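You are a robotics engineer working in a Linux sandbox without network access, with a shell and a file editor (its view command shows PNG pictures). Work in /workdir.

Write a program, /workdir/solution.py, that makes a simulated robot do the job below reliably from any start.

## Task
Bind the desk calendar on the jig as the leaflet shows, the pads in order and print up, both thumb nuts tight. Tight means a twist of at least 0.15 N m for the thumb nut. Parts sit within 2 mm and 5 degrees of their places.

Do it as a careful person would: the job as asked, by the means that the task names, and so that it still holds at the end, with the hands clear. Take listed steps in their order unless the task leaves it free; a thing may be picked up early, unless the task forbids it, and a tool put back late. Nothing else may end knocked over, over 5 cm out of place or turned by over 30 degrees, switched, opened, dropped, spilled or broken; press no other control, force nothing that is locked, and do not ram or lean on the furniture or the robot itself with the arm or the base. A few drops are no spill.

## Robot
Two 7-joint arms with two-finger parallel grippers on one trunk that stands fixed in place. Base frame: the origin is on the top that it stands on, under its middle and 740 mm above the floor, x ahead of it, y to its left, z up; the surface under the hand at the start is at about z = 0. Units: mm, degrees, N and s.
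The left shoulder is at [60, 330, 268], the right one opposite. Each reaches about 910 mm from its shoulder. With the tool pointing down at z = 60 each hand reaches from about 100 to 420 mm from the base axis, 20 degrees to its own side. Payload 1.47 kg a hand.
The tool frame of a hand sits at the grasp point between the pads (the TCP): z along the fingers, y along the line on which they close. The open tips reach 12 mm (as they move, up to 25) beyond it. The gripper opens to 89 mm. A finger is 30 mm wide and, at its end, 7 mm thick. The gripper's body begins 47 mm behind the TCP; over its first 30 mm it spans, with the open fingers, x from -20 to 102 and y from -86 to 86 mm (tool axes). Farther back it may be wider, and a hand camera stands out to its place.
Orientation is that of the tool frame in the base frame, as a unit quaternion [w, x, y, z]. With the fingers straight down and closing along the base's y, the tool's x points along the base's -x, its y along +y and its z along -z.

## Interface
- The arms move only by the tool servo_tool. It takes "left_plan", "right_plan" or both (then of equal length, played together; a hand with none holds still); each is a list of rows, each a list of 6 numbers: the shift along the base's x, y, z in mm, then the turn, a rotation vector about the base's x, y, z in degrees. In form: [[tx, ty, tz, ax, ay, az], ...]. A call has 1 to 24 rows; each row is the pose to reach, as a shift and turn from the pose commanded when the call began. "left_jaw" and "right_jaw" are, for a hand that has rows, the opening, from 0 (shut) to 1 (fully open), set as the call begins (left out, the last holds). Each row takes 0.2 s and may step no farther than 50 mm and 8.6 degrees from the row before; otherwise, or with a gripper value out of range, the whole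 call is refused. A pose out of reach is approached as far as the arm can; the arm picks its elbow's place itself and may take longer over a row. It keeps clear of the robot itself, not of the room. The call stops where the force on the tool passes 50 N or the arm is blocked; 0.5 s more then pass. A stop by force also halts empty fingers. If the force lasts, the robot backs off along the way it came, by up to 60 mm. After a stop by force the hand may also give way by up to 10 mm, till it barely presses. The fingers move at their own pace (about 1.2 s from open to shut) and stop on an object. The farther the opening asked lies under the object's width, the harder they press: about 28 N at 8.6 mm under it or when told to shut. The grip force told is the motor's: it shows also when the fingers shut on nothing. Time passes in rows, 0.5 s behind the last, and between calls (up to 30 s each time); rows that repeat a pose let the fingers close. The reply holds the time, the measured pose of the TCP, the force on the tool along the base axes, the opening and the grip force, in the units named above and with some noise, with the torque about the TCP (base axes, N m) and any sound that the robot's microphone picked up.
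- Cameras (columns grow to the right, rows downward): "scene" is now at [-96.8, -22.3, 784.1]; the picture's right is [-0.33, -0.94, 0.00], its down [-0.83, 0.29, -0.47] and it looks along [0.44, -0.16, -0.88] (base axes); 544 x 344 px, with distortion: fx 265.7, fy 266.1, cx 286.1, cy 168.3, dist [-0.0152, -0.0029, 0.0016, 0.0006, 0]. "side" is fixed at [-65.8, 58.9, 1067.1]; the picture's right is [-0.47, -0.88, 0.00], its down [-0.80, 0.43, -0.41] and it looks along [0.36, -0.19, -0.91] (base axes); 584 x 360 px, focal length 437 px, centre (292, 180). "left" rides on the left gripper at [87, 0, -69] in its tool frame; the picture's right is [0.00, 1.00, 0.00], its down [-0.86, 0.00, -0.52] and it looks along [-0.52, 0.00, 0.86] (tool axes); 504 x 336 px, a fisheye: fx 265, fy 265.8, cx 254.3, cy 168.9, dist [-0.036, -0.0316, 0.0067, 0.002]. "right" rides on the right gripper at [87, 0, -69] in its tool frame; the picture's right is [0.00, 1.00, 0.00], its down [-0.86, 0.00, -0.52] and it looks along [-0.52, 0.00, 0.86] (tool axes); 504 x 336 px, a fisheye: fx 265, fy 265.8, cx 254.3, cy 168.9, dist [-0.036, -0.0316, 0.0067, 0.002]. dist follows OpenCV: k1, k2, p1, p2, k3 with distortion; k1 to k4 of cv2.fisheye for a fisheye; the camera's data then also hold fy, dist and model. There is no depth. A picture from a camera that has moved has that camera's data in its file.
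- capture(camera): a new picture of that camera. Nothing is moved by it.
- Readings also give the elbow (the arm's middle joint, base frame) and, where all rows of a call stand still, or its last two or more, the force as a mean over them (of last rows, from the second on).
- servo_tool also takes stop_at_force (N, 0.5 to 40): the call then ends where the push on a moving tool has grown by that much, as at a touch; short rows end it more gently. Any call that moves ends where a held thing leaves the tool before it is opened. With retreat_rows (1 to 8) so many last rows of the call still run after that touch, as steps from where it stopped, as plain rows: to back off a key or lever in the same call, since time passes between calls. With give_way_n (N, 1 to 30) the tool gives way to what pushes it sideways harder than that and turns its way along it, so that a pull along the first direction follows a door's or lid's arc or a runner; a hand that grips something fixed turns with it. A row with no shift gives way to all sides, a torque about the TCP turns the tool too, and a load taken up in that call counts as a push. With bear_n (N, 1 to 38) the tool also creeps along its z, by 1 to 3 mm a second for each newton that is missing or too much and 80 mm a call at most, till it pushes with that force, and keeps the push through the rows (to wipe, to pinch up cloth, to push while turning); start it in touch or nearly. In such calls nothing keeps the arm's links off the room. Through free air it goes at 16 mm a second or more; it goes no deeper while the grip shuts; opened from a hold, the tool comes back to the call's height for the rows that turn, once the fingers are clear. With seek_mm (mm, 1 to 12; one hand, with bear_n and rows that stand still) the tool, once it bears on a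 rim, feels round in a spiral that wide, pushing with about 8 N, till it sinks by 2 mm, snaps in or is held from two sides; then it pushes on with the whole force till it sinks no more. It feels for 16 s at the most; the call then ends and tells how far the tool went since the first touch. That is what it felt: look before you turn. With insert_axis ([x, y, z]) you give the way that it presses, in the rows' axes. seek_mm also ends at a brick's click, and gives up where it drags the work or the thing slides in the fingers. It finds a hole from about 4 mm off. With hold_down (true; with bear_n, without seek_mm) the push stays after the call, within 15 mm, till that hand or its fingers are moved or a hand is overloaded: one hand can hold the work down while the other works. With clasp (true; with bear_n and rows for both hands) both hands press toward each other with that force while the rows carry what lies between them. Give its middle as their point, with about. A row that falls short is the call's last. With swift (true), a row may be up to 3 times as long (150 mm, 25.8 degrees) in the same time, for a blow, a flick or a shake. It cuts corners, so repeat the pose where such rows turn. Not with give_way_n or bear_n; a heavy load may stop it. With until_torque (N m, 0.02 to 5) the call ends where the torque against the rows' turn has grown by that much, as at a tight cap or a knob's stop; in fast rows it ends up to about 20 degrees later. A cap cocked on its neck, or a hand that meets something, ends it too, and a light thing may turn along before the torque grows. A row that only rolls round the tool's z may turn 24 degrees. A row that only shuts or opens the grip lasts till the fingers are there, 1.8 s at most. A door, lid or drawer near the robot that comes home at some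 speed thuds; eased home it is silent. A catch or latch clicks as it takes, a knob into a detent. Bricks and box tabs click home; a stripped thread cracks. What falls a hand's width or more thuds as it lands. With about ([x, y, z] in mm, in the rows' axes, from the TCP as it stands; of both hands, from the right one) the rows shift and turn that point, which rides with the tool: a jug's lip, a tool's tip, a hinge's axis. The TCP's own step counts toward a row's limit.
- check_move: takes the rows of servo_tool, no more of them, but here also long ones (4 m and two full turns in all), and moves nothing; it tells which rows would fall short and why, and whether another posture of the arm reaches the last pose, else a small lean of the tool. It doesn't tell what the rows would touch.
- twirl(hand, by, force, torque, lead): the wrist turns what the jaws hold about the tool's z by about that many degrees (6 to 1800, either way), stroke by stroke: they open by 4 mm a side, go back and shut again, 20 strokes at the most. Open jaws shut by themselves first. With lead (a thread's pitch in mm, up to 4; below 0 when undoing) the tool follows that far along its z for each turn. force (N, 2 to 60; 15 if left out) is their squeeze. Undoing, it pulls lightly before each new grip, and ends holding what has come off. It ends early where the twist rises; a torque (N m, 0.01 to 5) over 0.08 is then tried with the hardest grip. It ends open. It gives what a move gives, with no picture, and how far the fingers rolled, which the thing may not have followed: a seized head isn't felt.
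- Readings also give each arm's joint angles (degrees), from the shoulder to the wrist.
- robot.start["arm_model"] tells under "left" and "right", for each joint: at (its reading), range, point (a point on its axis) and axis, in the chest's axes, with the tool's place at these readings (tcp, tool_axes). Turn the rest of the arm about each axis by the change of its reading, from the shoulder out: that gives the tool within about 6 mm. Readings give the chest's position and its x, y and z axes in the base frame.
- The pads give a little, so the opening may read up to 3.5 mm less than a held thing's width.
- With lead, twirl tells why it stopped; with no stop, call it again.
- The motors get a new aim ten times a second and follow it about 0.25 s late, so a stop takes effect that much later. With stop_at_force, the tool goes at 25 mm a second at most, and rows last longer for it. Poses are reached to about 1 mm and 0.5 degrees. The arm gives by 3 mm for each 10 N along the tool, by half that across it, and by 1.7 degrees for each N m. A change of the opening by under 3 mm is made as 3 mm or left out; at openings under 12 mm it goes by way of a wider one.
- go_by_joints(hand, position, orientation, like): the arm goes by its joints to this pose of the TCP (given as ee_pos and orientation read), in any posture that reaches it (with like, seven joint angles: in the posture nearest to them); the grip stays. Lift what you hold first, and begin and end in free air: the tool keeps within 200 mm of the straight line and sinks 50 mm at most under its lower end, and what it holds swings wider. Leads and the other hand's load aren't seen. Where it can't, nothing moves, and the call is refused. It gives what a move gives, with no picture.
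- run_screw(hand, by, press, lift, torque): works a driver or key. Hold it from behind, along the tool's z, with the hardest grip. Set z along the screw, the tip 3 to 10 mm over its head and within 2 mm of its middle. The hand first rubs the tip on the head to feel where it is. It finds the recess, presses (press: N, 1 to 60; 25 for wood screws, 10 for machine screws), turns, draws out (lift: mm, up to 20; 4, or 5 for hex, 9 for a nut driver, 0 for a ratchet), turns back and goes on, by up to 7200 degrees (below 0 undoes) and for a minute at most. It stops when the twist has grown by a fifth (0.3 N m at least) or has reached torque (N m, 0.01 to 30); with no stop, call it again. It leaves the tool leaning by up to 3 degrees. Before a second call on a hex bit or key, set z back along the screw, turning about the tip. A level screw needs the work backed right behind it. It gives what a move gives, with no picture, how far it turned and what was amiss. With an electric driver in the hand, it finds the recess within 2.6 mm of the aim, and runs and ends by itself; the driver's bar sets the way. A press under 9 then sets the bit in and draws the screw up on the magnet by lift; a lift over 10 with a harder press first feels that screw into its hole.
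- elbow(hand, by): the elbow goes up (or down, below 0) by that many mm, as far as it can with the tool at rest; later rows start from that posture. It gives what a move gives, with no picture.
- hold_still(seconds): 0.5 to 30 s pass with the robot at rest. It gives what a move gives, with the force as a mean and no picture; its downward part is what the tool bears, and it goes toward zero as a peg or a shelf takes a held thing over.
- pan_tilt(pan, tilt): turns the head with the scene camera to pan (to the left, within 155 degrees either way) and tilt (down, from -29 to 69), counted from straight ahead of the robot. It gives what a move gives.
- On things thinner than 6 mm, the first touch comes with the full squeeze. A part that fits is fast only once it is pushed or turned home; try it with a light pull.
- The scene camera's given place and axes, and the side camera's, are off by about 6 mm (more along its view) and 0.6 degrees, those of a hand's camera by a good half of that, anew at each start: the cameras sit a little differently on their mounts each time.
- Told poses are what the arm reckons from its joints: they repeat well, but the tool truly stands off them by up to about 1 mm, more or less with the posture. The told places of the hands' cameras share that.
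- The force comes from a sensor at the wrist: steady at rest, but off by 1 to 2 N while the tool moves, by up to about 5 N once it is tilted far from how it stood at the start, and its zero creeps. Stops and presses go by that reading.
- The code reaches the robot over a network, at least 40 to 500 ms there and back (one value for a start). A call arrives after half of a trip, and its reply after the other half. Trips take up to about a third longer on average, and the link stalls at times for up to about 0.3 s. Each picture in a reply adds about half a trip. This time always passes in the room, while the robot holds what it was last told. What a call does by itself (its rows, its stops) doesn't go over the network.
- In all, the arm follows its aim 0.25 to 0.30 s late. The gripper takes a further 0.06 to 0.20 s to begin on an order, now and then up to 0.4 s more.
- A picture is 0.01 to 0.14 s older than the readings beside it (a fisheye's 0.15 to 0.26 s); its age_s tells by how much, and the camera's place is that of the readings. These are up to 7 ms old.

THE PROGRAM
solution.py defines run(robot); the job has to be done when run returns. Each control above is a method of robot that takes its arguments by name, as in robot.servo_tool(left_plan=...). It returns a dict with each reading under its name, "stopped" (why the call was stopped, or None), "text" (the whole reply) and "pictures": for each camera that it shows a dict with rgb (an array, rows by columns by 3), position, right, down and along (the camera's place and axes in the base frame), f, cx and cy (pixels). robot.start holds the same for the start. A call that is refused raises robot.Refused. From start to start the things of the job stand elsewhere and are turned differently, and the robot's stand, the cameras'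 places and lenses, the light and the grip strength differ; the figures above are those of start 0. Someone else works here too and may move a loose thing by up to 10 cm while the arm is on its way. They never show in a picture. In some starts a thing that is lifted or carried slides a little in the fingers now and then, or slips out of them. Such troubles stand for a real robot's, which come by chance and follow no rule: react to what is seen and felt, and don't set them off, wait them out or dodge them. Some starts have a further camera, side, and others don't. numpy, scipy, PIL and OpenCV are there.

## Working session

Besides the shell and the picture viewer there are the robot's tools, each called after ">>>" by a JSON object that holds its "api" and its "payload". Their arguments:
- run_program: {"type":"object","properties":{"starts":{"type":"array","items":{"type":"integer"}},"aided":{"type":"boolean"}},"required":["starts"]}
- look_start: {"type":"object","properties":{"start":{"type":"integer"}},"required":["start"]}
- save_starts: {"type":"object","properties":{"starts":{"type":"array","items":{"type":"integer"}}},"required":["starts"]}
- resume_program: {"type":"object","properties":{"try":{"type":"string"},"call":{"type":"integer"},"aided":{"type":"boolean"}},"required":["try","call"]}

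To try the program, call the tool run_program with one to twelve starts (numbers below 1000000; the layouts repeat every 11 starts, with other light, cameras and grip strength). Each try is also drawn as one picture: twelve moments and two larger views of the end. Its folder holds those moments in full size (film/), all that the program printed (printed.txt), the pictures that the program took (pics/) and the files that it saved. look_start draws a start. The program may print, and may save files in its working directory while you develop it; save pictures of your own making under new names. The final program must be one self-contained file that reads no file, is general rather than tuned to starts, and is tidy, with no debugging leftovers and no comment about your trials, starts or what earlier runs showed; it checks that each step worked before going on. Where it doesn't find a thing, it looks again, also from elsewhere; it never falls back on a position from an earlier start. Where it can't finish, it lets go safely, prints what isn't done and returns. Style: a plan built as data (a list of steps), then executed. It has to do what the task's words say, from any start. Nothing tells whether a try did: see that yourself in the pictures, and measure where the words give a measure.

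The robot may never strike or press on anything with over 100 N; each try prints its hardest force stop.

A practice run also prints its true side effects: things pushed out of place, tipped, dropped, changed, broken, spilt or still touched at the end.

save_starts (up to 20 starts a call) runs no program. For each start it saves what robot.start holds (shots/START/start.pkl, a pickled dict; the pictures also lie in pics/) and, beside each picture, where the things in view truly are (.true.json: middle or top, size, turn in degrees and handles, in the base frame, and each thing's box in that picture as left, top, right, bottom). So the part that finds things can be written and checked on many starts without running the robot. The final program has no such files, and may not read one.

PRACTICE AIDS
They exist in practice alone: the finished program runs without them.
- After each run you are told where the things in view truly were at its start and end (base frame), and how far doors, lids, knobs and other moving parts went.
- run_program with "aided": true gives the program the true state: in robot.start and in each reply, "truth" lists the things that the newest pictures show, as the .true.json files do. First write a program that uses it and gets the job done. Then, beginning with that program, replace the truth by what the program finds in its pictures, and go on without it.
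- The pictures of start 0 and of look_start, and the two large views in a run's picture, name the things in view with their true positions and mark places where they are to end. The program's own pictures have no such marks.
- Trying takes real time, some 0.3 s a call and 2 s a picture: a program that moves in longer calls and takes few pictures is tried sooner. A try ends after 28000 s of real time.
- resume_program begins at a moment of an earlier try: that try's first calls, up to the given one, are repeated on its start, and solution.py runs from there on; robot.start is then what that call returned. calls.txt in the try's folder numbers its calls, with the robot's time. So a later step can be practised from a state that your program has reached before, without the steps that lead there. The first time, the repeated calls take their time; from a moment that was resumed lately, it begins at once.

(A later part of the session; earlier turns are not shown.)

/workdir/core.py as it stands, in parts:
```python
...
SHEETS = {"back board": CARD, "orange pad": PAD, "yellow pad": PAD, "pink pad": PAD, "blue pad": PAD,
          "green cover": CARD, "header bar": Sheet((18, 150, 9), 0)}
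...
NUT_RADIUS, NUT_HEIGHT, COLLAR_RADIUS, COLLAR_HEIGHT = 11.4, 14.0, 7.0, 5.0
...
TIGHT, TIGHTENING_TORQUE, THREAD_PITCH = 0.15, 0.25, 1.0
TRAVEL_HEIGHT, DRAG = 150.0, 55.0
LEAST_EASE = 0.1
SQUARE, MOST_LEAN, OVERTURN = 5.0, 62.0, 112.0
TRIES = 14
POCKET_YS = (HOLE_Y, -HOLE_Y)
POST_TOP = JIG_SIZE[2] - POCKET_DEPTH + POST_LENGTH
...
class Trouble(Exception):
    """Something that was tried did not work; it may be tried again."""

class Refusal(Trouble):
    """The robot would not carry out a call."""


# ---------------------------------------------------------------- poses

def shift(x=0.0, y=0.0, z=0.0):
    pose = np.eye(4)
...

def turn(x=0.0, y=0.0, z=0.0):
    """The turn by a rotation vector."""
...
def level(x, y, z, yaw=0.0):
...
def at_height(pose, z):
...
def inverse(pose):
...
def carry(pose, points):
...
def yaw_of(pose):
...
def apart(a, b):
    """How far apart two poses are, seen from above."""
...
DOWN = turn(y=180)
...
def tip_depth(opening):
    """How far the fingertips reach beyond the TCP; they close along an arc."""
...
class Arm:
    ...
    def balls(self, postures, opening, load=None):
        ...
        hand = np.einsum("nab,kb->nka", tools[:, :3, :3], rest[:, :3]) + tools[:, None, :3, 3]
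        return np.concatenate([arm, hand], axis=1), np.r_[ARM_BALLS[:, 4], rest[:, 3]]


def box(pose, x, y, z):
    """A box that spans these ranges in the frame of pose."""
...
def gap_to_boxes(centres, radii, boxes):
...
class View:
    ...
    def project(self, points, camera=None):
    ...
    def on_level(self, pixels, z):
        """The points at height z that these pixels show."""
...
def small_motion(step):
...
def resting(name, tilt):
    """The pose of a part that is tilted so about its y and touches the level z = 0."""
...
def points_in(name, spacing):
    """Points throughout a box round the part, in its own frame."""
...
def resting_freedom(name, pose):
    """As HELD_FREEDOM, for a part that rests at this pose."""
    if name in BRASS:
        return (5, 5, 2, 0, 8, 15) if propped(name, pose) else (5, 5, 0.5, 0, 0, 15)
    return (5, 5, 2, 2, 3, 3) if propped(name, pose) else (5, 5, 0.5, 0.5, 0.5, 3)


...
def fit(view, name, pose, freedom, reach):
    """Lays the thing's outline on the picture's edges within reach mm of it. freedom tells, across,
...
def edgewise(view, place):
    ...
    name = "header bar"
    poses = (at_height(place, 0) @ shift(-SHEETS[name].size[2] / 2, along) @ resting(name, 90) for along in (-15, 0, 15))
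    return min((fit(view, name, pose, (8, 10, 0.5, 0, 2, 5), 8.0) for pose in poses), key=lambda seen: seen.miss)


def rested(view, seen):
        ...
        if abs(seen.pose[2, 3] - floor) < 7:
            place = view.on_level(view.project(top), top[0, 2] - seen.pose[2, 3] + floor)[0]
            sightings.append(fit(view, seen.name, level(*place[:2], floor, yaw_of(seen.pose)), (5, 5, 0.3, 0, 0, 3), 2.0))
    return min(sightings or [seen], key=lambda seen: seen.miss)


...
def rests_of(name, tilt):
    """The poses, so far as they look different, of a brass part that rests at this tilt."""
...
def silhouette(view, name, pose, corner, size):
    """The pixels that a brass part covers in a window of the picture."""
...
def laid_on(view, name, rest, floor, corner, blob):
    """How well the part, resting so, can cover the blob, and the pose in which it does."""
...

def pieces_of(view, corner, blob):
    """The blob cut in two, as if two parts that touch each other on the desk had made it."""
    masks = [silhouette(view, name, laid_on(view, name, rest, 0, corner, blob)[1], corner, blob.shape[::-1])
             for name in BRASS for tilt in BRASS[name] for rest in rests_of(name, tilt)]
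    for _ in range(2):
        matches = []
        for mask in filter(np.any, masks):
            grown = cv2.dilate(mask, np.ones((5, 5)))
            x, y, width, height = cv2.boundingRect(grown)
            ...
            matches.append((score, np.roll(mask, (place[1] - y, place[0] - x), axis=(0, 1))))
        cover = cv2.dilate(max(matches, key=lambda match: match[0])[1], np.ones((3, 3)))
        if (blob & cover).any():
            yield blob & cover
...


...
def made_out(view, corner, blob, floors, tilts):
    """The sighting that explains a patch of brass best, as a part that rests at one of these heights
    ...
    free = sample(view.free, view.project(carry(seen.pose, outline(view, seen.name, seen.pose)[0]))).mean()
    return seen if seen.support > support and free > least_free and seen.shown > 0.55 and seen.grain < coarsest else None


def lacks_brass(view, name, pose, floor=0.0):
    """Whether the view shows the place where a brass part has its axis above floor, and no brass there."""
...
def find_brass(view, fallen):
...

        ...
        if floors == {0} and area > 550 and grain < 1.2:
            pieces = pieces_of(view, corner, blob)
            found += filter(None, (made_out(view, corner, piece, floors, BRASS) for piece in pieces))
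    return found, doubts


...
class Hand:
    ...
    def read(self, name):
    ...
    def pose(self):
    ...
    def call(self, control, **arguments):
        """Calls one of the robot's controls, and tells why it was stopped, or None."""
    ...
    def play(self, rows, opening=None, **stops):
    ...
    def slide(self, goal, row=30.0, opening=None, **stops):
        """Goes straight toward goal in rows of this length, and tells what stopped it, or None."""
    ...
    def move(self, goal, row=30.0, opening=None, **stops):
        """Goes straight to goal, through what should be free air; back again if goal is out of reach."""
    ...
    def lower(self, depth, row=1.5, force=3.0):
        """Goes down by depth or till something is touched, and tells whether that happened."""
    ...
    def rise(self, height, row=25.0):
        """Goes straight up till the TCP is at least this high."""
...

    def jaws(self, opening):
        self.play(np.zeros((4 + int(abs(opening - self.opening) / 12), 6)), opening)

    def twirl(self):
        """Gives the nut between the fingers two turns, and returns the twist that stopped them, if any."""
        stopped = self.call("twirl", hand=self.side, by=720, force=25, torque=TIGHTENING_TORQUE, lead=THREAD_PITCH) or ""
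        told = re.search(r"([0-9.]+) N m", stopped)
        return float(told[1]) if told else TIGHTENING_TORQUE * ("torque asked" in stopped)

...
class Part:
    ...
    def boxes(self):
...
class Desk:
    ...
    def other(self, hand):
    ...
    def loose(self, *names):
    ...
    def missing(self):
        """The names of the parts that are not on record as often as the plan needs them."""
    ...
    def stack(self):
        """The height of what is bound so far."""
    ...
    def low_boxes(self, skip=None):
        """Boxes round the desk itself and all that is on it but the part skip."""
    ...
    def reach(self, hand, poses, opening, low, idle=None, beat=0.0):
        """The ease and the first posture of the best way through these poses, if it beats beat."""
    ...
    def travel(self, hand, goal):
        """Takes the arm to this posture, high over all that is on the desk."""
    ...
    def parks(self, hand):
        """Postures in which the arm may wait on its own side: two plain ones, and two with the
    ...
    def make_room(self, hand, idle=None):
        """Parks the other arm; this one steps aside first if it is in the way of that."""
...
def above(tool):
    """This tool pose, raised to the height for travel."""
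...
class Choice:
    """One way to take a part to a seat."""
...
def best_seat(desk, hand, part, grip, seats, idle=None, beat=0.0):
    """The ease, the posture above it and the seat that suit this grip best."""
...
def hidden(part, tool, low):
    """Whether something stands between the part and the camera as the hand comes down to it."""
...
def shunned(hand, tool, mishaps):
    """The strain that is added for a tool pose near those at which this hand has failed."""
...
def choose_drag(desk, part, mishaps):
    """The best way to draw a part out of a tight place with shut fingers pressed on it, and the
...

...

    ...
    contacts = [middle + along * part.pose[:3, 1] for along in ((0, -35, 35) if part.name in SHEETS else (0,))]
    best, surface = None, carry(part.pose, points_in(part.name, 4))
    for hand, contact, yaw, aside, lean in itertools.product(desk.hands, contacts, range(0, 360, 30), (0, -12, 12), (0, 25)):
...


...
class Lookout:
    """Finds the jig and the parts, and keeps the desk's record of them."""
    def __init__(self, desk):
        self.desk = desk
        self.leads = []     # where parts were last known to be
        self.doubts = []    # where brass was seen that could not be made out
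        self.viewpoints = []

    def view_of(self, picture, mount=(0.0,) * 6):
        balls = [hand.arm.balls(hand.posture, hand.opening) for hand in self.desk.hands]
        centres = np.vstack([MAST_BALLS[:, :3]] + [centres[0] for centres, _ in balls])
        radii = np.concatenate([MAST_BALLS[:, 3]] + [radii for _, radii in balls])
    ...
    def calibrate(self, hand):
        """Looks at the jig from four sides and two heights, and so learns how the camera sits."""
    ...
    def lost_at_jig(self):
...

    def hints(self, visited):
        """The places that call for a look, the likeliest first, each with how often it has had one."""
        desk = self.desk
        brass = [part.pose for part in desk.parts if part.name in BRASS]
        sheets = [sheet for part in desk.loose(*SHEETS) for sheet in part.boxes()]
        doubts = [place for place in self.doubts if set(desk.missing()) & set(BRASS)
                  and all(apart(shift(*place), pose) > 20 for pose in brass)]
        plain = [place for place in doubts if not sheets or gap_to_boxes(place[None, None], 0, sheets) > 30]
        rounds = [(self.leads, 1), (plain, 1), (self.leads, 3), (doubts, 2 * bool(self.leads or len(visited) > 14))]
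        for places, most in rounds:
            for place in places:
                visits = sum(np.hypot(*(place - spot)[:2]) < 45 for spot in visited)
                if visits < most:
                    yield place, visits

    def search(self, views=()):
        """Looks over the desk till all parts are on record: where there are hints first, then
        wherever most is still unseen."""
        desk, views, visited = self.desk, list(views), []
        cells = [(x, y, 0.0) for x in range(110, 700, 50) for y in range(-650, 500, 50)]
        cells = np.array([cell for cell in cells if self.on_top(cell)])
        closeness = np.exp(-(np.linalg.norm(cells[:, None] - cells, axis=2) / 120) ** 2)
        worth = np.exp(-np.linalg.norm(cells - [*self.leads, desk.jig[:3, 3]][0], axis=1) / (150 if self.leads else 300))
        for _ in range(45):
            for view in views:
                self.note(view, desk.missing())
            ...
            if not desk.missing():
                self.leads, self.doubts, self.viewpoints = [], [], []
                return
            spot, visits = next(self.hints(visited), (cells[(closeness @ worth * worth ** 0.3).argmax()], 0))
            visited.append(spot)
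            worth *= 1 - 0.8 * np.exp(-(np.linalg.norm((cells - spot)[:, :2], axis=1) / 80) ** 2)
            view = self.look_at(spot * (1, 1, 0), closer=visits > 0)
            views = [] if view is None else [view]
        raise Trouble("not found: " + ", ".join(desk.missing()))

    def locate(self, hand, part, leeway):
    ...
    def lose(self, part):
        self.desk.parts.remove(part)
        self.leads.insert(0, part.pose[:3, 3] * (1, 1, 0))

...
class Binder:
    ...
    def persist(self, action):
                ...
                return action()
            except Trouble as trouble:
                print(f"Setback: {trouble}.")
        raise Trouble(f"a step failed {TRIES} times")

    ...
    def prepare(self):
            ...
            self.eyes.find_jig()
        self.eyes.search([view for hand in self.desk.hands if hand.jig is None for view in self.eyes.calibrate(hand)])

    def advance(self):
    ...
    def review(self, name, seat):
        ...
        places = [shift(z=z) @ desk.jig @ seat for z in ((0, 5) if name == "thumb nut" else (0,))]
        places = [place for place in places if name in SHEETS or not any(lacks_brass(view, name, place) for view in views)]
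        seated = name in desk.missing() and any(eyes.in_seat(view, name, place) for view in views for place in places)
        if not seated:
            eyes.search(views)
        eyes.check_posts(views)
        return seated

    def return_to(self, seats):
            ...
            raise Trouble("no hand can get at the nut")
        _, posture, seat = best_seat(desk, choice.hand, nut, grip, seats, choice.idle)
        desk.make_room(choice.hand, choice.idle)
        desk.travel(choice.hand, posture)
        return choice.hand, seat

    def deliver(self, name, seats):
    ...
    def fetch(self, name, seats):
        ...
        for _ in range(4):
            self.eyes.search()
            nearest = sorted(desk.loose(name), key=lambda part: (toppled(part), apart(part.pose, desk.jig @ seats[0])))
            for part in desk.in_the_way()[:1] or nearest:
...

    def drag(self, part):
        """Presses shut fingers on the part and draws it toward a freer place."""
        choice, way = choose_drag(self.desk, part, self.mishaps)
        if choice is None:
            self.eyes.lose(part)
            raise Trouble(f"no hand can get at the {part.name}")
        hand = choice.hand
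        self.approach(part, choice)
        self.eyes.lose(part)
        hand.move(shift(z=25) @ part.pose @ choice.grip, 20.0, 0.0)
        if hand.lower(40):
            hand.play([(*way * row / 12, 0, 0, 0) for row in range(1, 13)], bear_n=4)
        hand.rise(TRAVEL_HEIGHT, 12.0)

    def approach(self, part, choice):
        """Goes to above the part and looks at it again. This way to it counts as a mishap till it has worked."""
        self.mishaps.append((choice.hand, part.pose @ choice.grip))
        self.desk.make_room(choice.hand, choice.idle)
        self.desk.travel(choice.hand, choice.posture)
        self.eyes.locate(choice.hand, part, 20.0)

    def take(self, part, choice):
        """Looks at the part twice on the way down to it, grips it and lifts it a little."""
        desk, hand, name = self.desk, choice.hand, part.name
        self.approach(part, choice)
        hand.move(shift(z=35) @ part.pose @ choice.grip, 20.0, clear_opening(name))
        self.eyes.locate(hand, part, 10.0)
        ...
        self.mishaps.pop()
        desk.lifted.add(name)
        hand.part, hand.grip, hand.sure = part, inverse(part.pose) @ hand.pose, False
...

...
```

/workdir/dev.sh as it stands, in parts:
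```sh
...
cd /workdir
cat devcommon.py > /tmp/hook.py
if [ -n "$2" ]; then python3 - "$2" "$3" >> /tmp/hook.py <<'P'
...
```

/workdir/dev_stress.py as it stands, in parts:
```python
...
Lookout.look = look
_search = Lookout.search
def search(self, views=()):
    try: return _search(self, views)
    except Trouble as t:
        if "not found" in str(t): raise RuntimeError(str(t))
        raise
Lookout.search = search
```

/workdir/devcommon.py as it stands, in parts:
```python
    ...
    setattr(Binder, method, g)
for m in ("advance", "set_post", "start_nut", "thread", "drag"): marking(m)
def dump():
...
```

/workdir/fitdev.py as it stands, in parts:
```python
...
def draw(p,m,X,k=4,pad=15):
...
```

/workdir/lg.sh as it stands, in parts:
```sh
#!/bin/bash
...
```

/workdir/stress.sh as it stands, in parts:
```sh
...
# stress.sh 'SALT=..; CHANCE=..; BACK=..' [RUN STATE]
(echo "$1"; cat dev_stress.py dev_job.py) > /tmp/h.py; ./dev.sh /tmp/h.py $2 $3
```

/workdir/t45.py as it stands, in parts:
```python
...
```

View /tmp/m.png

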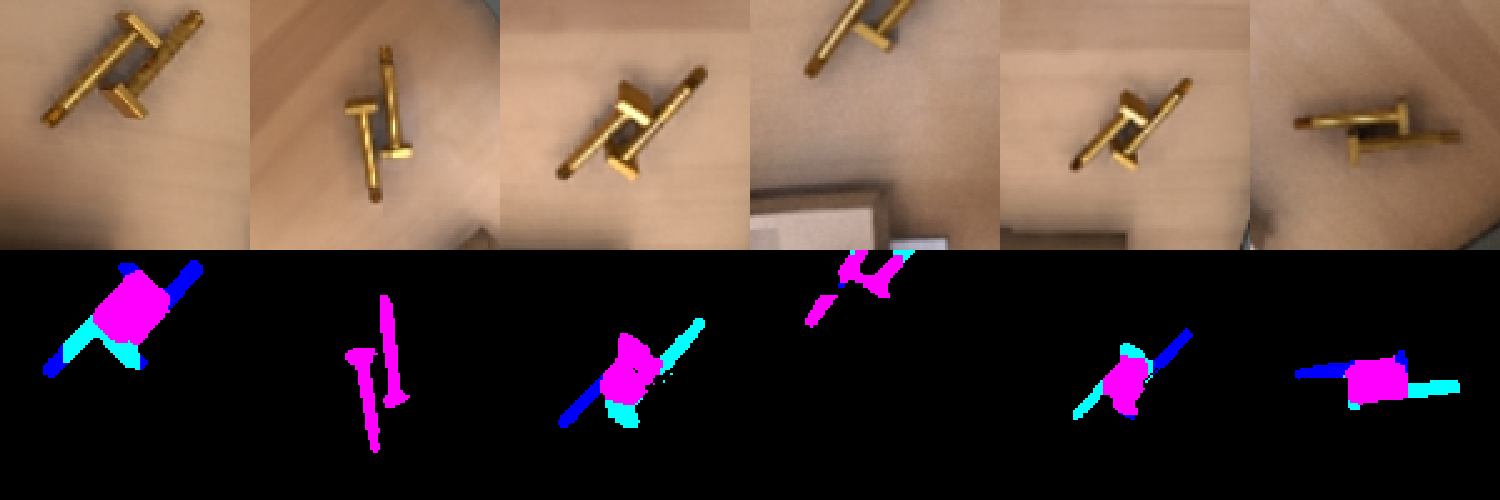

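```bash
cd /workdir && python3 - <<'P'
from sub import sub
sub('src/4_find.py','''def pieces_of(view, corner, blob):
    """The blob cut in two, as if two parts that touch each other on the desk had made it."""
    masks = [silhouette(view, name, laid_on(view, name, rest, 0, corner, blob)[1], corner, blob.shape[::-1])
             for name in BRASS for tilt in BRASS[name] for rest in rests_of(name, tilt)]
''','''def pieces_of(view, name, corner, blob):
    """The two pieces of the blob that look most like such a part on the desk: parts that touch each
    other make one blob."""
    masks = [silhouette(view, name, laid_on(view, name, rest, 0, corner, blob)[1], corner, blob.shape[::-1])
             for tilt in BRASS[name] for rest in rests_of(name, tilt)]
''')
sub('src/4_find.py','''        for mask in filter(np.any, masks):
            grown''','''        for mask in filter(np.any, masks):
            grown''')
sub('src/4_find.py','''        cover = cv2.dilate(max(matches, key=lambda match: match[0])[1], np.ones((3, 3)))
''','''        cover = cv2.dilate(max(matches, key=lambda match: match[0], default=(0, blob))[1], np.ones((3, 3)))
''')
sub('src/4_find.py','''            pieces = pieces_of(view, corner, blob)
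            found += filter(None, (made_out(view, corner, piece, floors, BRASS) for piece in pieces))
''','''            found += filter(None, (made_out(view, corner, piece, floors, BRASS)
                                   for name in BRASS for piece in pieces_of(view, name, corner, blob)))
''')
sub('src/4_find.py','''    return found, doubts''','''    found.sort(key=lambda seen: seen.miss)
    return [seen for index, seen in enumerate(found)
            if all(apart(seen.pose, better.pose) > 10 for better in found[:index])], doubts''')
P
cat src/[1-9]*.py > core.py; python3 t45.py | cut -c1-130
```

```text
21 g0.85 [('b', [318.0, -207.0], 96, -39, np.float64(0.96)), ('b', [346.0, -214.0], 96, 142, np.float64(0.95))] [[234.0, 212.0], [
22 g1.12 [] [[259.0, 12.0], [367.0, 45.0], [332.0, -203.0], [336.0, -222.0]] 2.2s
23 g0.98 [('b', [346.0, -213.0], 96, 141, np.float64(0.97)), ('b', [318.0, -207.0], 96, -39, np.float64(0.9))] [[354.0, 39.0], [28
24 g0.96 [('b', [317.0, -207.0], 96, -39, np.float64(0.99)), ('b', [346.0, -214.0], 96, 142, np.float64(0.82))] [[228.0, 263.0], [
40 g1.08 [] [[219.0, 337.0], [247.0, 251.0]] 0.2s
44 g0.88 [] [[324.0, -208.0]] 1.1s
45 g1.16 [] [[315.0, -203.0]] 0.8s
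53 g1.08 [('b', [347.0, -213.0], 96, 142, np.float64(0.97)), ('b', [318.0, -207.0], 96, -39, np.float64(0.97))] [[330.0, -211.0], 
54 g1.18 [] [[168.0, -65.0], [334.0, -211.0], [350.0, 39.0], [375.0, -435.0], [381.0, -340.0]] 2.1s
55 g0.98 [('b', [317.0, -208.0], 96, -39, np.float64(0.97)), ('b', [345.0, -214.0], 96, 141, np.float64(0.84))] [[333.0, -209.0]] 
62 g1.17 [] [[333.0, -213.0], [369.0, -432.0], [380.0, -336.0]] 2.8s
63 g1.11 [('b', [345.0, -213.0], 96, 142, np.float64(0.95))] [[299.0, -121.0], [336.0, -215.0], [372.0, -433.0], [385.0, -371.0], 
74 g1.12 [('b', [318.0, -208.0], 96, -39, np.float64(0.93))] [[328.0, -211.0], [392.0, -432.0]] 2.4s
75 g0.76 [('b', [317.0, -207.0], 96, -39, np.float64(0.92)), ('b', [346.0, -214.0], 96, 141, np.float64(0.88))] [[331.0, -210.0]] 
85 g1.10 [('b', [317.0, -208.0], 96, -39, np.float64(0.97)), ('b', [345.0, -214.0], 96, 142, np.float64(0.88))] [[379.0, -440.0], 
86 g1.17 [] [[329.0, -210.0], [387.0, -432.0]] 1.5s
87 g1.19 [] [[329.0, -212.0]] 1.4s
88 g0.92 [('b', [316.0, -207.0], 96, -39, np.float64(0.97)), ('b', [345.0, -214.0], 96, 141, np.float64(0.98))] [[334.0, -213.0], 
90 g1.19 [] [[333.0, -210.0]] 1.8s
92 g0.94 [] [[241.0, 253.0]] 0.2s
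105 g1.15 [] [[327.0, -209.0]] 1.4s
```

```bash
cd /workdir && python3 - <<'P'
from sub import sub
sub('src/1_base.py','''class Refusal(Trouble):
    """The robot would not carry out a call."""
''','''class Refusal(Trouble):
    """The robot would not carry out a call."""


class Defeat(Exception):
    """There is nothing left to try."""
''')
sub('src/1_base.py','TRIES = 14\n','TRIES, LOOKS, RUMMAGE_AFTER = 14, 80, (7, 18, 40, 60)\n')

# ---- lookout
sub('src/7b_look.py','''        self.viewpoints = []

    def view_of''','''        self.visited = []   # the places looked at in this search
        self.viewpoints = []

    def view_of''')
sub('src/7b_look.py','''    def hints(self, visited):
        """The places that call for a look, the likeliest first, each with how often it has had one."""
        desk = self.desk
        brass = [part.pose for part in desk.parts if part.name in BRASS]
        sheets = [sheet for part in desk.loose(*SHEETS) for sheet in part.boxes()]
        doubts = [place for place in self.doubts if set(desk.missing()) & set(BRASS)
                  and all(apart(shift(*place), pose) > 20 for pose in brass)]
        plain = [place for place in doubts if not sheets or gap_to_boxes(place[None, None], 0, sheets) > 30]
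        rounds = [(self.leads, 1), (plain, 1), (self.leads, 3), (doubts, 2 * bool(self.leads or len(visited) > 14))]
        for places, most in rounds:
            for place in places:
                visits = sum(np.hypot(*(place - spot)[:2]) < 45 for spot in visited)
                if visits < most:
                    yield place, visits

    def search(self, views=()):
        """Looks over the desk till all parts are on record: where there are hints first, then
        wherever most is still unseen."""
        desk, views, visited = self.desk, list(views), []
''','''    def open_doubts(self, things=(), margin=0.0):
        """The doubts that may stand for missing brass, and lie farther than margin from these boxes."""
        brass = [part.pose for part in self.desk.parts if part.name in BRASS]
        return [place for place in self.doubts if set(self.desk.missing()) & set(BRASS)
                and all(apart(shift(*place), pose) > 15 for pose in brass)
                and (not things or gap_to_boxes(place[None, None], 0, things) > margin)]

    def hints(self):
        """The places that call for a look, the likeliest first, each with how often it has had one."""
        plain = self.open_doubts([sheet for part in self.desk.loose(*SHEETS) for sheet in part.boxes()], 30)
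        rest = self.open_doubts() if self.leads or len(self.visited) > 14 else []
        for places, most in ((self.leads, 1), (plain, 1), (self.leads, 3), (rest, 2)):
            for place in places:
                visits = sum(np.hypot(*(place - spot)[:2]) < 45 for spot in self.visited)
                if visits < most:
                    yield place, visits

    def suspect(self):
        """The place near a lead where brass has been seen time and again without being made out, or None."""
        desk = self.desk
        things = [*itertools.chain(*desk.racks.values(), *(part.boxes() for part in desk.loose(*SHEETS)))]
        doubts = [place for place in self.open_doubts(things, 12)
                  if any(np.hypot(*(place - lead)[:2]) < 150 for lead in self.leads)]
        cluster = max(([other for other in doubts if np.linalg.norm(other - place) < 15] for place in doubts),
                      key=len, default=[])
        return np.median(cluster, axis=0) if len(cluster) > 2 else None

    def start_afresh(self):
        self.doubts, self.visited, self.viewpoints = [], [], []

    def search(self, views):
        """Looks over the desk till all parts are on record: where there are hints first, then
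        wherever most is still unseen. Before each look, it yields how many it has had."""
        desk = self.desk
''')
sub('src/7b_look.py','''        worth = np.exp(-np.linalg.norm(cells - [*self.leads, desk.jig[:3, 3]][0], axis=1) / (150 if self.leads else 300))
        for _ in range(45):
''','''        origin, spread = (self.leads[0], 150) if self.leads else (desk.jig[:3, 3], 300)
        worth = np.exp(-np.linalg.norm(cells - origin, axis=1) / spread)
        for looks in range(LOOKS):
''')
sub('src/7b_look.py','''                self.leads, self.doubts, self.viewpoints = [], [], []
                return
            spot, visits = next(self.hints(visited), (cells[(closeness @ worth * worth ** 0.3).argmax()], 0))
            visited.append(spot)
''','''                self.leads = []
                self.start_afresh()
                return
            yield looks
            spot, visits = next(self.hints(), (cells[(closeness @ worth * worth ** 0.3).argmax()], 0))
            self.visited.append(spot)
''')
sub('src/7b_look.py','''        raise Trouble("not found: " + ", ".join(desk.missing()))''','''        raise Defeat("not found: " + ", ".join(desk.missing()))''')

# ---- strokes
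s=open('src/7a_grips.py').read()
i=s.index('    best, surface = None, carry(part.pose, points_in(part.name, 4))')
s=s[:i]+'''    surface, strokes = carry(part.pose, points_in(part.name, 4)), []
    for contact, yaw, aside, lean in itertools.product(contacts, range(0, 360, 30), (0, -12, 12), (0, 25)):
        height = surface[np.hypot(*(surface - contact)[:, :2].T) < 10, 2].max()
        tool = poking(level(*contact[:2], height + 2 + lean / 4, yaw) @ shift(aside), lean)
        strain = (lean + abs(aside) + np.linalg.norm(contact - middle) / 2) / 100 + 0.3 * hidden(part, tool, low)
        strokes.append((strain, [tool, shift(*way) @ tool]))
    return choose_stroke(desk, part.pose, strokes, low, mishaps), way


def poking(place, lean=0.0):
    """The tool's pose with the tips of its shut fingers at this level pose."""
    return place @ DOWN @ turn(y=lean) @ shift(z=-tip_depth(0))


def choose_stroke(desk, frame, strokes, low, mishaps=()):
    """The best of these strokes with shut fingers, each a strain and the tool's poses, or None.
    The choice's grip is the first pose in this frame."""
    best = None
    for hand, (strain, poses) in itertools.product(desk.hands, strokes):
        strain += shunned(hand, poses[0], mishaps)
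        for idle in desk.parks(desk.other(hand)):
            beat = LEAST_EASE if best is None else best.merit + strain + 0.03
            ease, posture = desk.reach(hand, [above(poses[0]), *poses], 0.0, low, idle, beat)
            if posture is not None:
                best = Choice(ease - strain, hand, inverse(frame) @ poses[0], idle, posture)
    return best
'''
open('src/7a_grips.py','w').write(s)

# ---- job
sub('src/8_job.py','''        raise Trouble(f"a step failed {TRIES} times")''','''        raise Defeat(f"a step failed {TRIES} times")''')
sub('src/8_job.py','''        self.eyes.search([view for hand in self.desk.hands if hand.jig is None for view in self.eyes.calibrate(hand)])
''','''        self.find_parts([view for hand in self.desk.hands if hand.jig is None for view in self.eyes.calibrate(hand)])

    def find_parts(self, views=()):
        """Searches till all parts are on record, and rummages now and then if that takes long."""
        for looks in self.eyes.search(views):
            if looks in RUMMAGE_AFTER:
                self.rummage()

    def rummage(self):
        """Nudges what may be a fallen part that cannot be made out as it lies."""
        fallen, place = self.desk.lifted.intersection(self.desk.missing()), self.eyes.suspect()
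        if fallen & SHEETS.keys() and self.eyes.lost_at_jig():
            for side, y in itertools.product((-1, 1), (0, -80, 80)):
                self.sweep(side, y)
            self.eyes.start_afresh()
        elif fallen & BRASS.keys() and place is not None:
            self.drag(Part("thumb nut", shift(*place - (0, 0, NUT_HEIGHT / 2))))
            self.eyes.start_afresh()

    def sweep(self, side, y):
        """Passes shut fingers over one edge of the jig, down its side and away from it. That lays
        flat a sheet which stands against the jig."""
        desk, top = self.desk, self.desk.stack() + 4
        beside = 48 * side - 4
        path = [shift(x, 0, z - top) for x, z in ((0, top), (beside, top), (beside, 19), (beside + 60 * side, 19))]
        strokes = [(0.0, [desk.jig @ step @ poking(level(0, y, top, yaw)) for step in path]) for yaw in (0, 180)]
        choice = choose_stroke(desk, desk.jig, strokes, desk.low_boxes())
        if choice is not None:
            hand = self.go_to(choice)
            hand.jaws(0.0)
            for step, downward in zip(path, (True, False, True, False)):
                if hand.slide(hand.jig @ step @ choice.grip, 5.0, stop_at_force=4.0):
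                    if downward:
                        hand.draw(side * DRAG * hand.jig[:3, 0])
                    break
            hand.rise(TRAVEL_HEIGHT, 12.0)
''')
sub('src/8_job.py','''            eyes.search(views)
''','''            self.find_parts(views)
''')
sub('src/8_job.py','''            self.eyes.search()
''','''            self.find_parts()
''')
sub('src/8_job.py','''        """Presses shut fingers on the part and draws it toward a freer place."""
        choice, way = choose_drag(self.desk, part, self.mishaps)
        if choice is None:
            self.eyes.lose(part)
            raise Trouble(f"no hand can get at the {part.name}")
        hand = choice.hand
        self.approach(part, choice)
        self.eyes.lose(part)
        hand.move(shift(z=25) @ part.pose @ choice.grip, 20.0, 0.0)
        if hand.lower(40):
            hand.play([(*way * row / 12, 0, 0, 0) for row in range(1, 13)], bear_n=4)
        hand.rise(TRAVEL_HEIGHT, 12.0)

    def approach(self, part, choice):
        """Goes to above the part and looks at it again. This way to it counts as a mishap till it has worked."""
        self.mishaps.append((choice.hand, part.pose @ choice.grip))
        self.desk.make_room(choice.hand, choice.idle)
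        self.desk.travel(choice.hand, choice.posture)
        self.eyes.locate(choice.hand, part, 20.0)
''','''        """Presses shut fingers on the part and draws it toward a freer place."""
        choice, way = choose_drag(self.desk, part, self.mishaps)
        if choice is not None:
            hand = self.approach(part, choice)
            hand.move(shift(z=25) @ part.pose @ choice.grip, 20.0, 0.0)
            if hand.lower(40):
                hand.draw(way)
            hand.rise(TRAVEL_HEIGHT, 12.0)
        self.eyes.lose(part)

    def go_to(self, choice):
        """Takes the chosen hand to its posture, and returns it."""
        self.desk.make_room(choice.hand, choice.idle)
        self.desk.travel(choice.hand, choice.posture)
        return choice.hand

    def approach(self, part, choice):
        """Goes to above the part and, if it is on record, looks at it again. This way to it counts as
        a mishap till it has worked."""
        self.mishaps.append((choice.hand, part.pose @ choice.grip))
        hand = self.go_to(choice)
        if part in self.desk.parts:
            self.eyes.locate(hand, part, 20.0)
        return hand
''')
sub('src/8_job.py','''        desk, hand, name = self.desk, choice.hand, part.name
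        self.approach(part, choice)
''','''        hand, name = self.approach(part, choice), part.name
''')
sub('src/8_job.py','''        desk.lifted.add(name)''','''        self.desk.lifted.add(name)''')
sub('src/8_job.py','''        _, posture, seat = best_seat(desk, choice.hand, nut, grip, seats, choice.idle)
        desk.make_room(choice.hand, choice.idle)
        desk.travel(choice.hand, posture)
        return choice.hand, seat
''','''        _, choice.posture, seat = best_seat(desk, choice.hand, nut, grip, seats, choice.idle)
        return self.go_to(choice), seat
''')
sub('src/8_job.py','''        places = [place for place in places if name in SHEETS or not any(lacks_brass(view, name, place) for view in views)]
''','''        if name in BRASS:
            places = [place for place in places if not any(lacks_brass(view, name, place) for view in views)]
''')
sub('src/7b_look.py','''        self.desk.parts.remove(part)
        self.leads.insert''','''        self.desk.parts = [other for other in self.desk.parts if other is not part]
        self.leads.insert''')
sub('src/5_hand.py','''    def jaws(self, opening):''','''    def draw(self, way):
        """Goes along this shift while it presses lightly on what is under the fingertips."""
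        self.play([(*way * row / 12, 0, 0, 0) for row in range(1, 13)], bear_n=4)

    def jaws(self, opening):''')
sub('src/9_run.py','''    except Trouble as trouble:
        print(f"Giving up: {trouble}.")''','''    except Defeat as defeat:
        print(f"Giving up: {defeat}.")''')
sub('src/9_run.py','''    except Trouble as trouble:
        print(f"The arms are not parked: {trouble}.")''','''    except Defeat as defeat:
        print(f"The arms are not parked: {defeat}.")''')
# tidy long lines
sub('src/4_find.py','''    poses = (at_height(place, 0) @ shift(-SHEETS[name].size[2] / 2, along) @ resting(name, 90) for along in (-15, 0, 15))
''','''    foot = at_height(place, 0) @ shift(-SHEETS[name].size[2] / 2)
    poses = (foot @ shift(y=along) @ resting(name, 90) for along in (-15, 0, 15))
''')
sub('src/4_find.py','''            place = view.on_level(view.project(top), top[0, 2] - seen.pose[2, 3] + floor)[0]
            sightings.append(fit(view, seen.name, level(*place[:2], floor, yaw_of(seen.pose)), (5, 5, 0.3, 0, 0, 3), 2.0))
''','''            x, y, _ = view.on_level(view.project(top), top[0, 2] - seen.pose[2, 3] + floor)[0]
            sightings.append(fit(view, seen.name, level(x, y, floor, yaw_of(seen.pose)), (5, 5, 0.3, 0, 0, 3), 2.0))
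''')
sub('src/4_find.py','''    return seen if seen.support > support and free > least_free and seen.shown > 0.55 and seen.grain < coarsest else None
''','''    plain = seen.support > support and free > least_free and seen.shown > 0.55 and seen.grain < coarsest
    return seen if plain else None
''')
sub('src/5_hand.py','''        stopped = self.call("twirl", hand=self.side, by=720, force=25, torque=TIGHTENING_TORQUE, lead=THREAD_PITCH) or ""
''','''        stopped = self.call("twirl", hand=self.side, by=720, force=25, torque=TIGHTENING_TORQUE,
                            lead=THREAD_PITCH) or ""
''')
sub('src/7b_look.py','''            return np.concatenate([
                ((view.project(carry(jig, seen.points), view.told @ small_motion(values[:6])) - seen.pixels)
                 * seen.outward).sum(axis=1) for view, seen in zip(views, edges)] + [values[:6] / (10, 10, 10, 1, 1, 1)])
''','''            offsets = [((view.project(carry(jig, seen.points), view.told @ small_motion(values[:6])) - seen.pixels)
                        * seen.outward).sum(axis=1) for view, seen in zip(views, edges)]
            return np.concatenate([*offsets, values[:6] / (10, 10, 10, 1, 1, 1)])
''')
sub('dev_stress.py','''_search = Lookout.search
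def search(self, views=()):
    try: return _search(self, views)
    except Trouble as t:
        if "not found" in str(t): raise RuntimeError(str(t))
        raise
Lookout.search = search
''','''LOOKS = 30
''')
sub('devcommon.py','"thread", "drag")','"thread", "drag", "rummage")')
P
awk 'length>120{print FILENAME": "FNR": "length}' src/*.py; python3 -m pyflakes --version; ./only.sh "back board" 039_start137 5 'LOOKS=24'; python3 -m pyflakes core.py
```

```text
python3.13: No module named pyflakes
runs/039_start137 ('advance', 'back board', None) call 129
python3.13: No module named pyflakes
```

>>> {"api": "resume_program", "payload": {"try": "039_start137", "call": 129, "aided": true}}

```text
start 137: the program ran to its end; ended at 1203 s after 650 calls; force stops 0; side effects: none; picture: runs/040_start137/film.png
truly, at the start (base frame, mm): back board middle [354.0, -452.0, 19.0], turned -88.0 degrees; orange pad middle [177.0, 249.0, 20.0], turned -90.0 degrees; yellow pad middle [447.0, -449.0, 20.0], turned -88.0 degrees; pink pad middle [363.0, 248.0, 20.0], turned -90.0 degrees; blue pad middle [261.0, -455.0, 20.0], turned -88.0 degrees; green cover middle [270.0, 248.0, 19.0], turned -90.0 degrees; walnut header bar middle [194.0, -22.0, 5.0], turned 163.0 degrees; binding post middle [410.0, -180.0, 25.0], turned -81.0 degrees; binding post middle [244.0, 102.0, 25.0], turned -127.0 degrees; thumb nut middle [195.0, -193.0, 7.0], turned 7.0 degrees; thumb nut middle [329.0, -141.0, 7.0], turned -128.0 degrees; leaflet middle [583.0, -125.0, 133.0], turned -88.0 degrees; pad board middle [354.0, -452.0, 9.0], turned -88.0 degrees; pocket notebook middle [597.0, -580.0, 6.0], turned -86.0 degrees; scented candle middle [610.0, 267.0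, 600.0], turned -80.0 degrees
truly, at the end (base frame, mm): back board middle [332.0, -215.0, 25.0], turned -86.0 degrees; orange pad middle [177.0, 249.0, 20.0], turned -90.0 degrees; yellow pad middle [447.0, -449.0, 20.0], turned -88.0 degrees; pink pad middle [363.0, 248.0, 20.0], turned -90.0 degrees; blue pad middle [261.0, -455.0, 20.0], turned -88.0 degrees; green cover middle [270.0, 248.0, 19.0], turned -90.0 degrees; walnut header bar middle [194.0, -22.0, 5.0], turned 163.0 degrees; binding post middle [300.0, -130.0, 51.0], turned -90.0 degrees; binding post middle [300.0, -220.0, 51.0], turned 180.0 degrees; thumb nut middle [195.0, -193.0, 7.0], turned 7.0 degrees; thumb nut middle [332.0, -141.0, 7.0], turned -130.0 degrees; pad board middle [354.0, -452.0, 9.0], turned -88.0 degrees; pocket notebook middle [597.0, -580.0, 6.0], turned -86.0 degrees; leaflet middle [583.0, -125.0, 133.0], turned -88.0 degrees
Setback: the left hand did not get through (out of reach).
Setback: the left hand did not get through (out of reach).
Setback: the left hand did not get through (out of reach).
Setback: the left hand did not get through (out of reach).
Setback: the left hand did not get through (out of reach).
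Setback: the left hand did not get through (out of reach).
Giving up: a step failed 6 times.
Setback: the left hand did not get through (out of reach).
Setback: the left hand did not get through (out of reach).
Setback: the left hand did not get through (out of reach).
Setback: the left hand did not get through (out of reach).
Setback: the left hand did not get through (out of reach).
Setback: the left hand did not get through (out of reach).
The arms are not parked: a step failed 6 times.
Not yet bound: back board.
calls 779 views 9 time 1203.1 cpu 147
```

```bash
cd /workdir && ./lg.sh 040_start137 "." 150 | grep -v "hold_still\|go_by\|capture" | sed -n '/rummage/,$p' | head -75
```

```text
===== 1 ('rummage',) call 166 cpu 125 wall 623
169 455s l (11, [0.0, 0.0, 0.0, ]) {'left_jaw': 0.0} -> (286.6 -174.3 150.0 | -0.2 -0.2 -0.1) F [0.1, -0.2, -0.1] M [0.02, 0.02, -0.01] o 0.0 
170 460s l (20, [-0.4, -0.5, -91.6, 0.2, 0.2, 0.2]) {'sf': 4.0} -> (286.4 -175.8 58.1 | -0.0 0.3 -0.1) F [0.4, -0.1, -0.3] M [0.02, 0.06, -0.01] o 0.0
171 463s l (12, [-52.2, 0.9, 0.3, 0.0, -0.3, 0.2]) {'sf': 4.0} -> (234.2 -174.1 58.9 | 0.3 -0.3 0.5) F [0.1, -0.2, -0.4] M [0.04, 0.02, -0.01] o 0.0 
172 465s l (5, [0.0, -0.8, -15.5, -0.3, 0.3, -0.4]) {'sf': 4.0} -> (234.3 -174.9 43.0 | -0.1 0.2 0.1) F [0.2, -0.1, -0.5] M [0.02, 0.05, -0.02] o 0.0 
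173 469s l (14, [-60.0, -0.0, 0.4, 0.1, -0.2, -0.1]) {'sf': 4.0} -> (174.5 -175.2 43.7 | -0.1 0.2 0.1) F [0.4, 0.0, -0.5] M [0.0, 0.07, -0.01] o 0.0 
174 472s l (10, [0.0, 0.0, 106.3, ])  -> (174.6 -175.2 149.9 | -0.1 0.2 0.1) F [0.0, -0.2, -0.4] M [0.03, 0.02, -0.02] o 0.0 
!!! TROUBLE the right arm has no free way
183 492s l (4, [0.0, 0.0, 0.0, ]) {'left_jaw': 0.0} -> (287.1 -254.7 150.5 | -0.1 0.0 180.0) F [0.2, 0.2, -0.4] M [-0.03, 0.03, -0.02] o 0.0 
184 497s l (20, [-0.8, -0.1, -92.1, -0.1, -0.0, 0.1]) {'sf': 4.0} -> (286.2 -254.5 57.4 | -0.1 0.0 180.0) F [0.2, 0.0, -0.3] M [0.01, 0.04, -0.02] o 0
185 500s l (12, [-51.9, -0.4, 1.0, -0.1, -0.0, 0.1]) {'sf': 4.0} -> (233.8 -255.0 58.9 | 0.3 -0.1 180.0) F [0.1, -0.1, -0.4] M [0.02, 0.03, -0.01] o 0
186 502s l (5, [0.5, 0.1, -15.5, 0.3, -0.1, 0.1]) {'sf': 4.0} -> (235.0 -255.2 43.4 | -0.2 -0.0 180.0) F [0.3, 0.0, -0.6] M [-0.01, 0.05, -0.01] o 0.0
187 505s l (14, [-60.7, 0.3, 0.0, -0.2, -0.0, 0.1]) {'sf': 4.0} -> (174.1 -255.3 43.8 | -0.2 -0.0 180.0) F [0.3, 0.2, -0.6] M [-0.04, 0.06, 0.0] o 0.0
188 506s l (10, [0.0, 0.0, 106.2, ])  -> (173.8 -255.4 44.8 | -0.1 0.0 180.0) F [0.2, 0.0, -0.5] M [0.01, 0.04, 0.0] o 0.0 
189 507s l (10, [0.3, 0.1, 105.2, 0.1, 0.0, 0.0])  -> (173.8 -255.4 44.6 | -0.2 -0.0 180.0) F [0.4, 0.1, -0.6] M [-0.01, 0.07, -0.01] o 0.0 
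190 509s l (2, [0.3, 0.1, -0.8, ])  -> (173.8 -255.4 44.6 | -0.2 -0.0 180.0) F [0.1, 0.2, -0.5] M [-0.03, 0.03, -0.01] o 0.0 
!!! TROUBLE the left hand did not get through (out of reach)
191 510s l (13, [0.0, 0.0, 105.4, ])  -> (173.9 -255.2 46.9 | -0.1 0.0 180.0) F [0.4, -0.1, -0.4] M [0.01, 0.07, -0.02] o 0.0 
===== 2 ('advance', 'back board', None) call 191 cpu 125 wall 696
!!! TROUBLE the right arm has no free way
192 511s l (6, [0.0, 0.0, 103.1, ])  -> (173.9 -255.1 46.6 | -0.2 -0.0 180.0) F [0.4, 0.2, -0.5] M [-0.03, 0.07, -0.01] o 0.0 
193 512s l (6, [0.0, -0.1, 103.4, -0.1, 0.0, 0.0])  -> (173.9 -255.1 46.6 | -0.2 -0.0 180.0) F [0.5, 0.0, -0.3] M [0.0, 0.09, -0.01] o 0.0 
194 513s l (2, [0.0, -0.1, 0.3, -0.1, 0.0, 0.0])  -> (173.8 -255.0 46.5 | 0.3 -0.2 180.0) F [0.3, 0.1, -0.6] M [0.0, 0.07, -0.01] o 0.0 
!!! TROUBLE the left hand did not get through (out of reach)
!!! TROUBLE the right arm has no free way
195 514s l (6, [0.0, 0.0, 103.5, ])  -> (173.9 -255.0 47.8 | 0.3 -0.2 180.0) F [0.1, -0.1, -0.4] M [0.03, 0.03, -0.01] o 0.0 
196 516s l (6, [-0.1, 0.0, 102.2, ])  -> (173.9 -254.9 47.7 | 0.3 -0.2 180.0) F [0.2, 0.0, -0.4] M [0.01, 0.04, -0.01] o 0.0 
197 517s l (2, [-0.1, -0.1, -1.2, ])  -> (173.8 -255.1 46.4 | 0.3 -0.2 180.0) F [0.3, 0.3, -0.4] M [-0.03, 0.05, -0.01] o 0.0 
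!!! TROUBLE the left hand did not get through (out of reach)
198 518s l (6, [0.0, 0.0, 103.6, ])  -> (174.1 -255.1 47.8 | 0.3 -0.2 180.0) F [0.3, 0.0, -0.8] M [-0.01, 0.05, -0.01] o 0.0 
199 519s l (6, [-0.3, 0.0, 102.2, ])  -> (174.1 -255.0 47.7 | 0.3 -0.2 180.0) F [0.4, 0.0, -0.4] M [0.01, 0.06, -0.01] o 0.0 
200 520s l (2, [-0.3, -0.1, -1.3, ])  -> (174.1 -255.2 46.3 | 0.3 -0.2 180.0) F [0.4, 0.4, -0.6] M [-0.04, 0.06, -0.01] o 0.0 
!!! TROUBLE the left hand did not get through (out of reach)
!!! TROUBLE the right arm has no free way
201 522s l (6, [0.0, 0.0, 103.7, ])  -> (174.1 -255.2 46.4 | 0.3 -0.2 180.0) F [0.6, 0.2, -0.5] M [-0.01, 0.1, 0.0] o 0.0 
202 523s l (6, [0.0, 0.0, 103.6, ])  -> (174.1 -255.2 46.4 | 0.3 -0.2 180.0) F [0.6, 0.3, -0.7] M [-0.03, 0.09, 0.0] o 0.0 
203 524s l (2, [0.0, 0.0, -0.1, ])  -> (174.1 -255.2 46.4 | 0.3 -0.2 180.0) F [0.4, 0.1, -0.6] M [0.0, 0.06, -0.01] o 0.0 
!!! TROUBLE the left hand did not get through (out of reach)
!!! TROUBLE the right arm has no free way
!!! TROUBLE the right arm has no free way
204 525s l (6, [0.0, 0.0, 103.6, ])  -> (174.1 -255.2 46.4 | 0.3 -0.2 180.0) F [0.5, 0.1, -0.3] M [0.0, 0.08, -0.01] o 0.0 
205 526s l (6, [0.0, 0.0, 103.6, ])  -> (174.1 -255.2 46.4 | 0.3 -0.2 180.0) F [0.4, 0.0, -0.5] M [0.01, 0.08, -0.01] o 0.0 
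206 528s l (2, [0.0, 0.0, 0.0, ])  -> (174.1 -255.2 46.4 | 0.3 -0.2 180.0) F [0.3, 0.0, -0.5] M [0.02, 0.05, -0.01] o 0.0 
!!! TROUBLE the left hand did not get through (out of reach)
!!! TROUBLE the right arm has no free way
207 529s l (6, [0.0, 0.0, 103.6, ])  -> (174.1 -255.2 46.4 | 0.3 -0.2 180.0) F [0.3, 0.0, -0.6] M [0.01, 0.05, -0.01] o 0.0 
208 530s l (6, [0.0, 0.0, 103.6, ])  -> (174.1 -255.2 46.4 | 0.3 -0.2 180.0) F [0.3, 0.0, -0.7] M [0.01, 0.06, -0.01] o 0.0 
209 531s l (2, [0.0, 0.0, 0.0, ])  -> (174.1 -255.2 46.4 | 0.3 -0.2 180.0) F [0.3, 0.2, -0.1] M [-0.01, 0.05, 0.0] o 0.0 
!!! TROUBLE the left hand did not get through (out of reach)
210 532s l (6, [0.0, 0.0, 103.6, ])  -> (174.1 -255.2 46.4 | 0.3 -0.2 180.0) F [0.3, 0.3, -0.4] M [-0.03, 0.05, -0.01] o 0.0 
211 534s l (6, [0.0, 0.0, 103.6, ])  -> (174.1 -255.2 46.4 | 0.3 -0.2 180.0) F [0.5, 0.1, -0.7] M [-0.01, 0.08, -0.01] o 0.0 
212 535s l (2, [0.0, 0.0, 0.0, ])  -> (174.1 -255.2 46.4 | 0.3 -0.2 180.0) F [0.4, 0.0, -0.8] M [0.02, 0.06, 0.0] o 0.0 
!!! TROUBLE the left hand did not get through (out of reach)
!!! TROUBLE the right arm has no free way
213 536s l (6, [0.0, 0.0, 103.6, ])  -> (174.1 -255.2 46.4 | 0.3 -0.2 180.0) F [0.4, 0.1, -0.3] M [0.01, 0.07, -0.01] o 0.0 
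214 537s l (6, [0.0, 0.0, 103.6, ])  -> (174.1 -255.2 46.4 | 0.3 -0.2 180.0) F [0.2, -0.1, -0.4] M [0.03, 0.04, 0.0] o 0.0 
215 538s l (2, [0.0, 0.0, 0.0, ])  -> (174.1 -255.2 46.4 | 0.3 -0.2 180.0) F [0.5, 0.2, -0.5] M [-0.01, 0.08, 0.0] o 0.0 
!!! TROUBLE the left hand did not get through (out of reach)
!!! TROUBLE the right arm has no free way
!!! TROUBLE the right arm has no free way
216 540s l (6, [0.0, 0.0, 103.6, ])  -> (174.1 -255.2 46.4 | 0.3 -0.2 180.0) F [0.3, 0.0, -0.7] M [0.01, 0.05, 0.0] o 0.0 
217 541s l (6, [0.0, 0.0, 103.6, ])  -> (174.1 -255.2 46.4 | 0.3 -0.2 180.0) F [0.5, 0.3, -0.6] M [-0.04, 0.08, -0.01] o 0.0 
218 542s l (2, [0.0, 0.0, 0.0, ])  -> (174.1 -255.2 46.4 | 0.3 -0.2 180.0) F [0.4, 0.2, -0.7] M [-0.01, 0.07, -0.01] o 0.0 
!!! TROUBLE the left hand did not get through (out of reach)
!!! TROUBLE the right arm has no free way
219 543s l (6, [0.0, 0.0, 103.6, ])  -> (174.1 -255.2 46.4 | 0.3 -0.2 180.0) F [0.4, 0.1, -0.4] M [0.0, 0.07, 0.0] o 0.0 
220 544s l (6, [0.0, 0.0, 103.6, ])  -> (174.1 -255.2 46.4 | 0.3 -0.2 180.0) F [0.4, -0.1, -0.5] M [0.03, 0.07, 0.0] o 0.0 
221 545s l (2, [0.0, 0.0, 0.0, ])  -> (174.1 -255.2 46.4 | 0.3 -0.2 180.0) F [0.5, 0.1, -0.3] M [0.0, 0.08, 0.0] o 0.0 
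!!! TROUBLE the left hand did not get through (out of reach)
222 547s l (6, [0.0, 0.0, 103.6, ])  -> (174.1 -255.2 46.4 | 0.3 -0.2 180.0) F [0.5, 0.0, -0.7] M [0.01, 0.08, -0.01] o 0.0 
223 548s l (6, [0.0, 0.0, 103.6, ])  -> (174.1 -255.2 46.4 | 0.3 -0.2 180.0) F [0.5, -0.2, -0.5] M [0.04, 0.09, 0.0] o 0.0 
224 549s l (2, [0.0, 0.0, 0.0, ])  -> (174.1 -255.2 46.4 | 0.3 -0.2 180.0) F [0.3, 0.1, -0.6] M [0.0, 0.06, -0.01] o 0.0 
!!! TROUBLE the left hand did not get through (out of reach)
!!! TROUBLE the right arm has no free way
225 550s l (6, [0.0, 0.0, 103.6, ])  -> (174.1 -255.2 46.4 | 0.3 -0.2 180.0) F [0.4, -0.1, -0.8] M [0.03, 0.07, 0.0] o 0.0 
```

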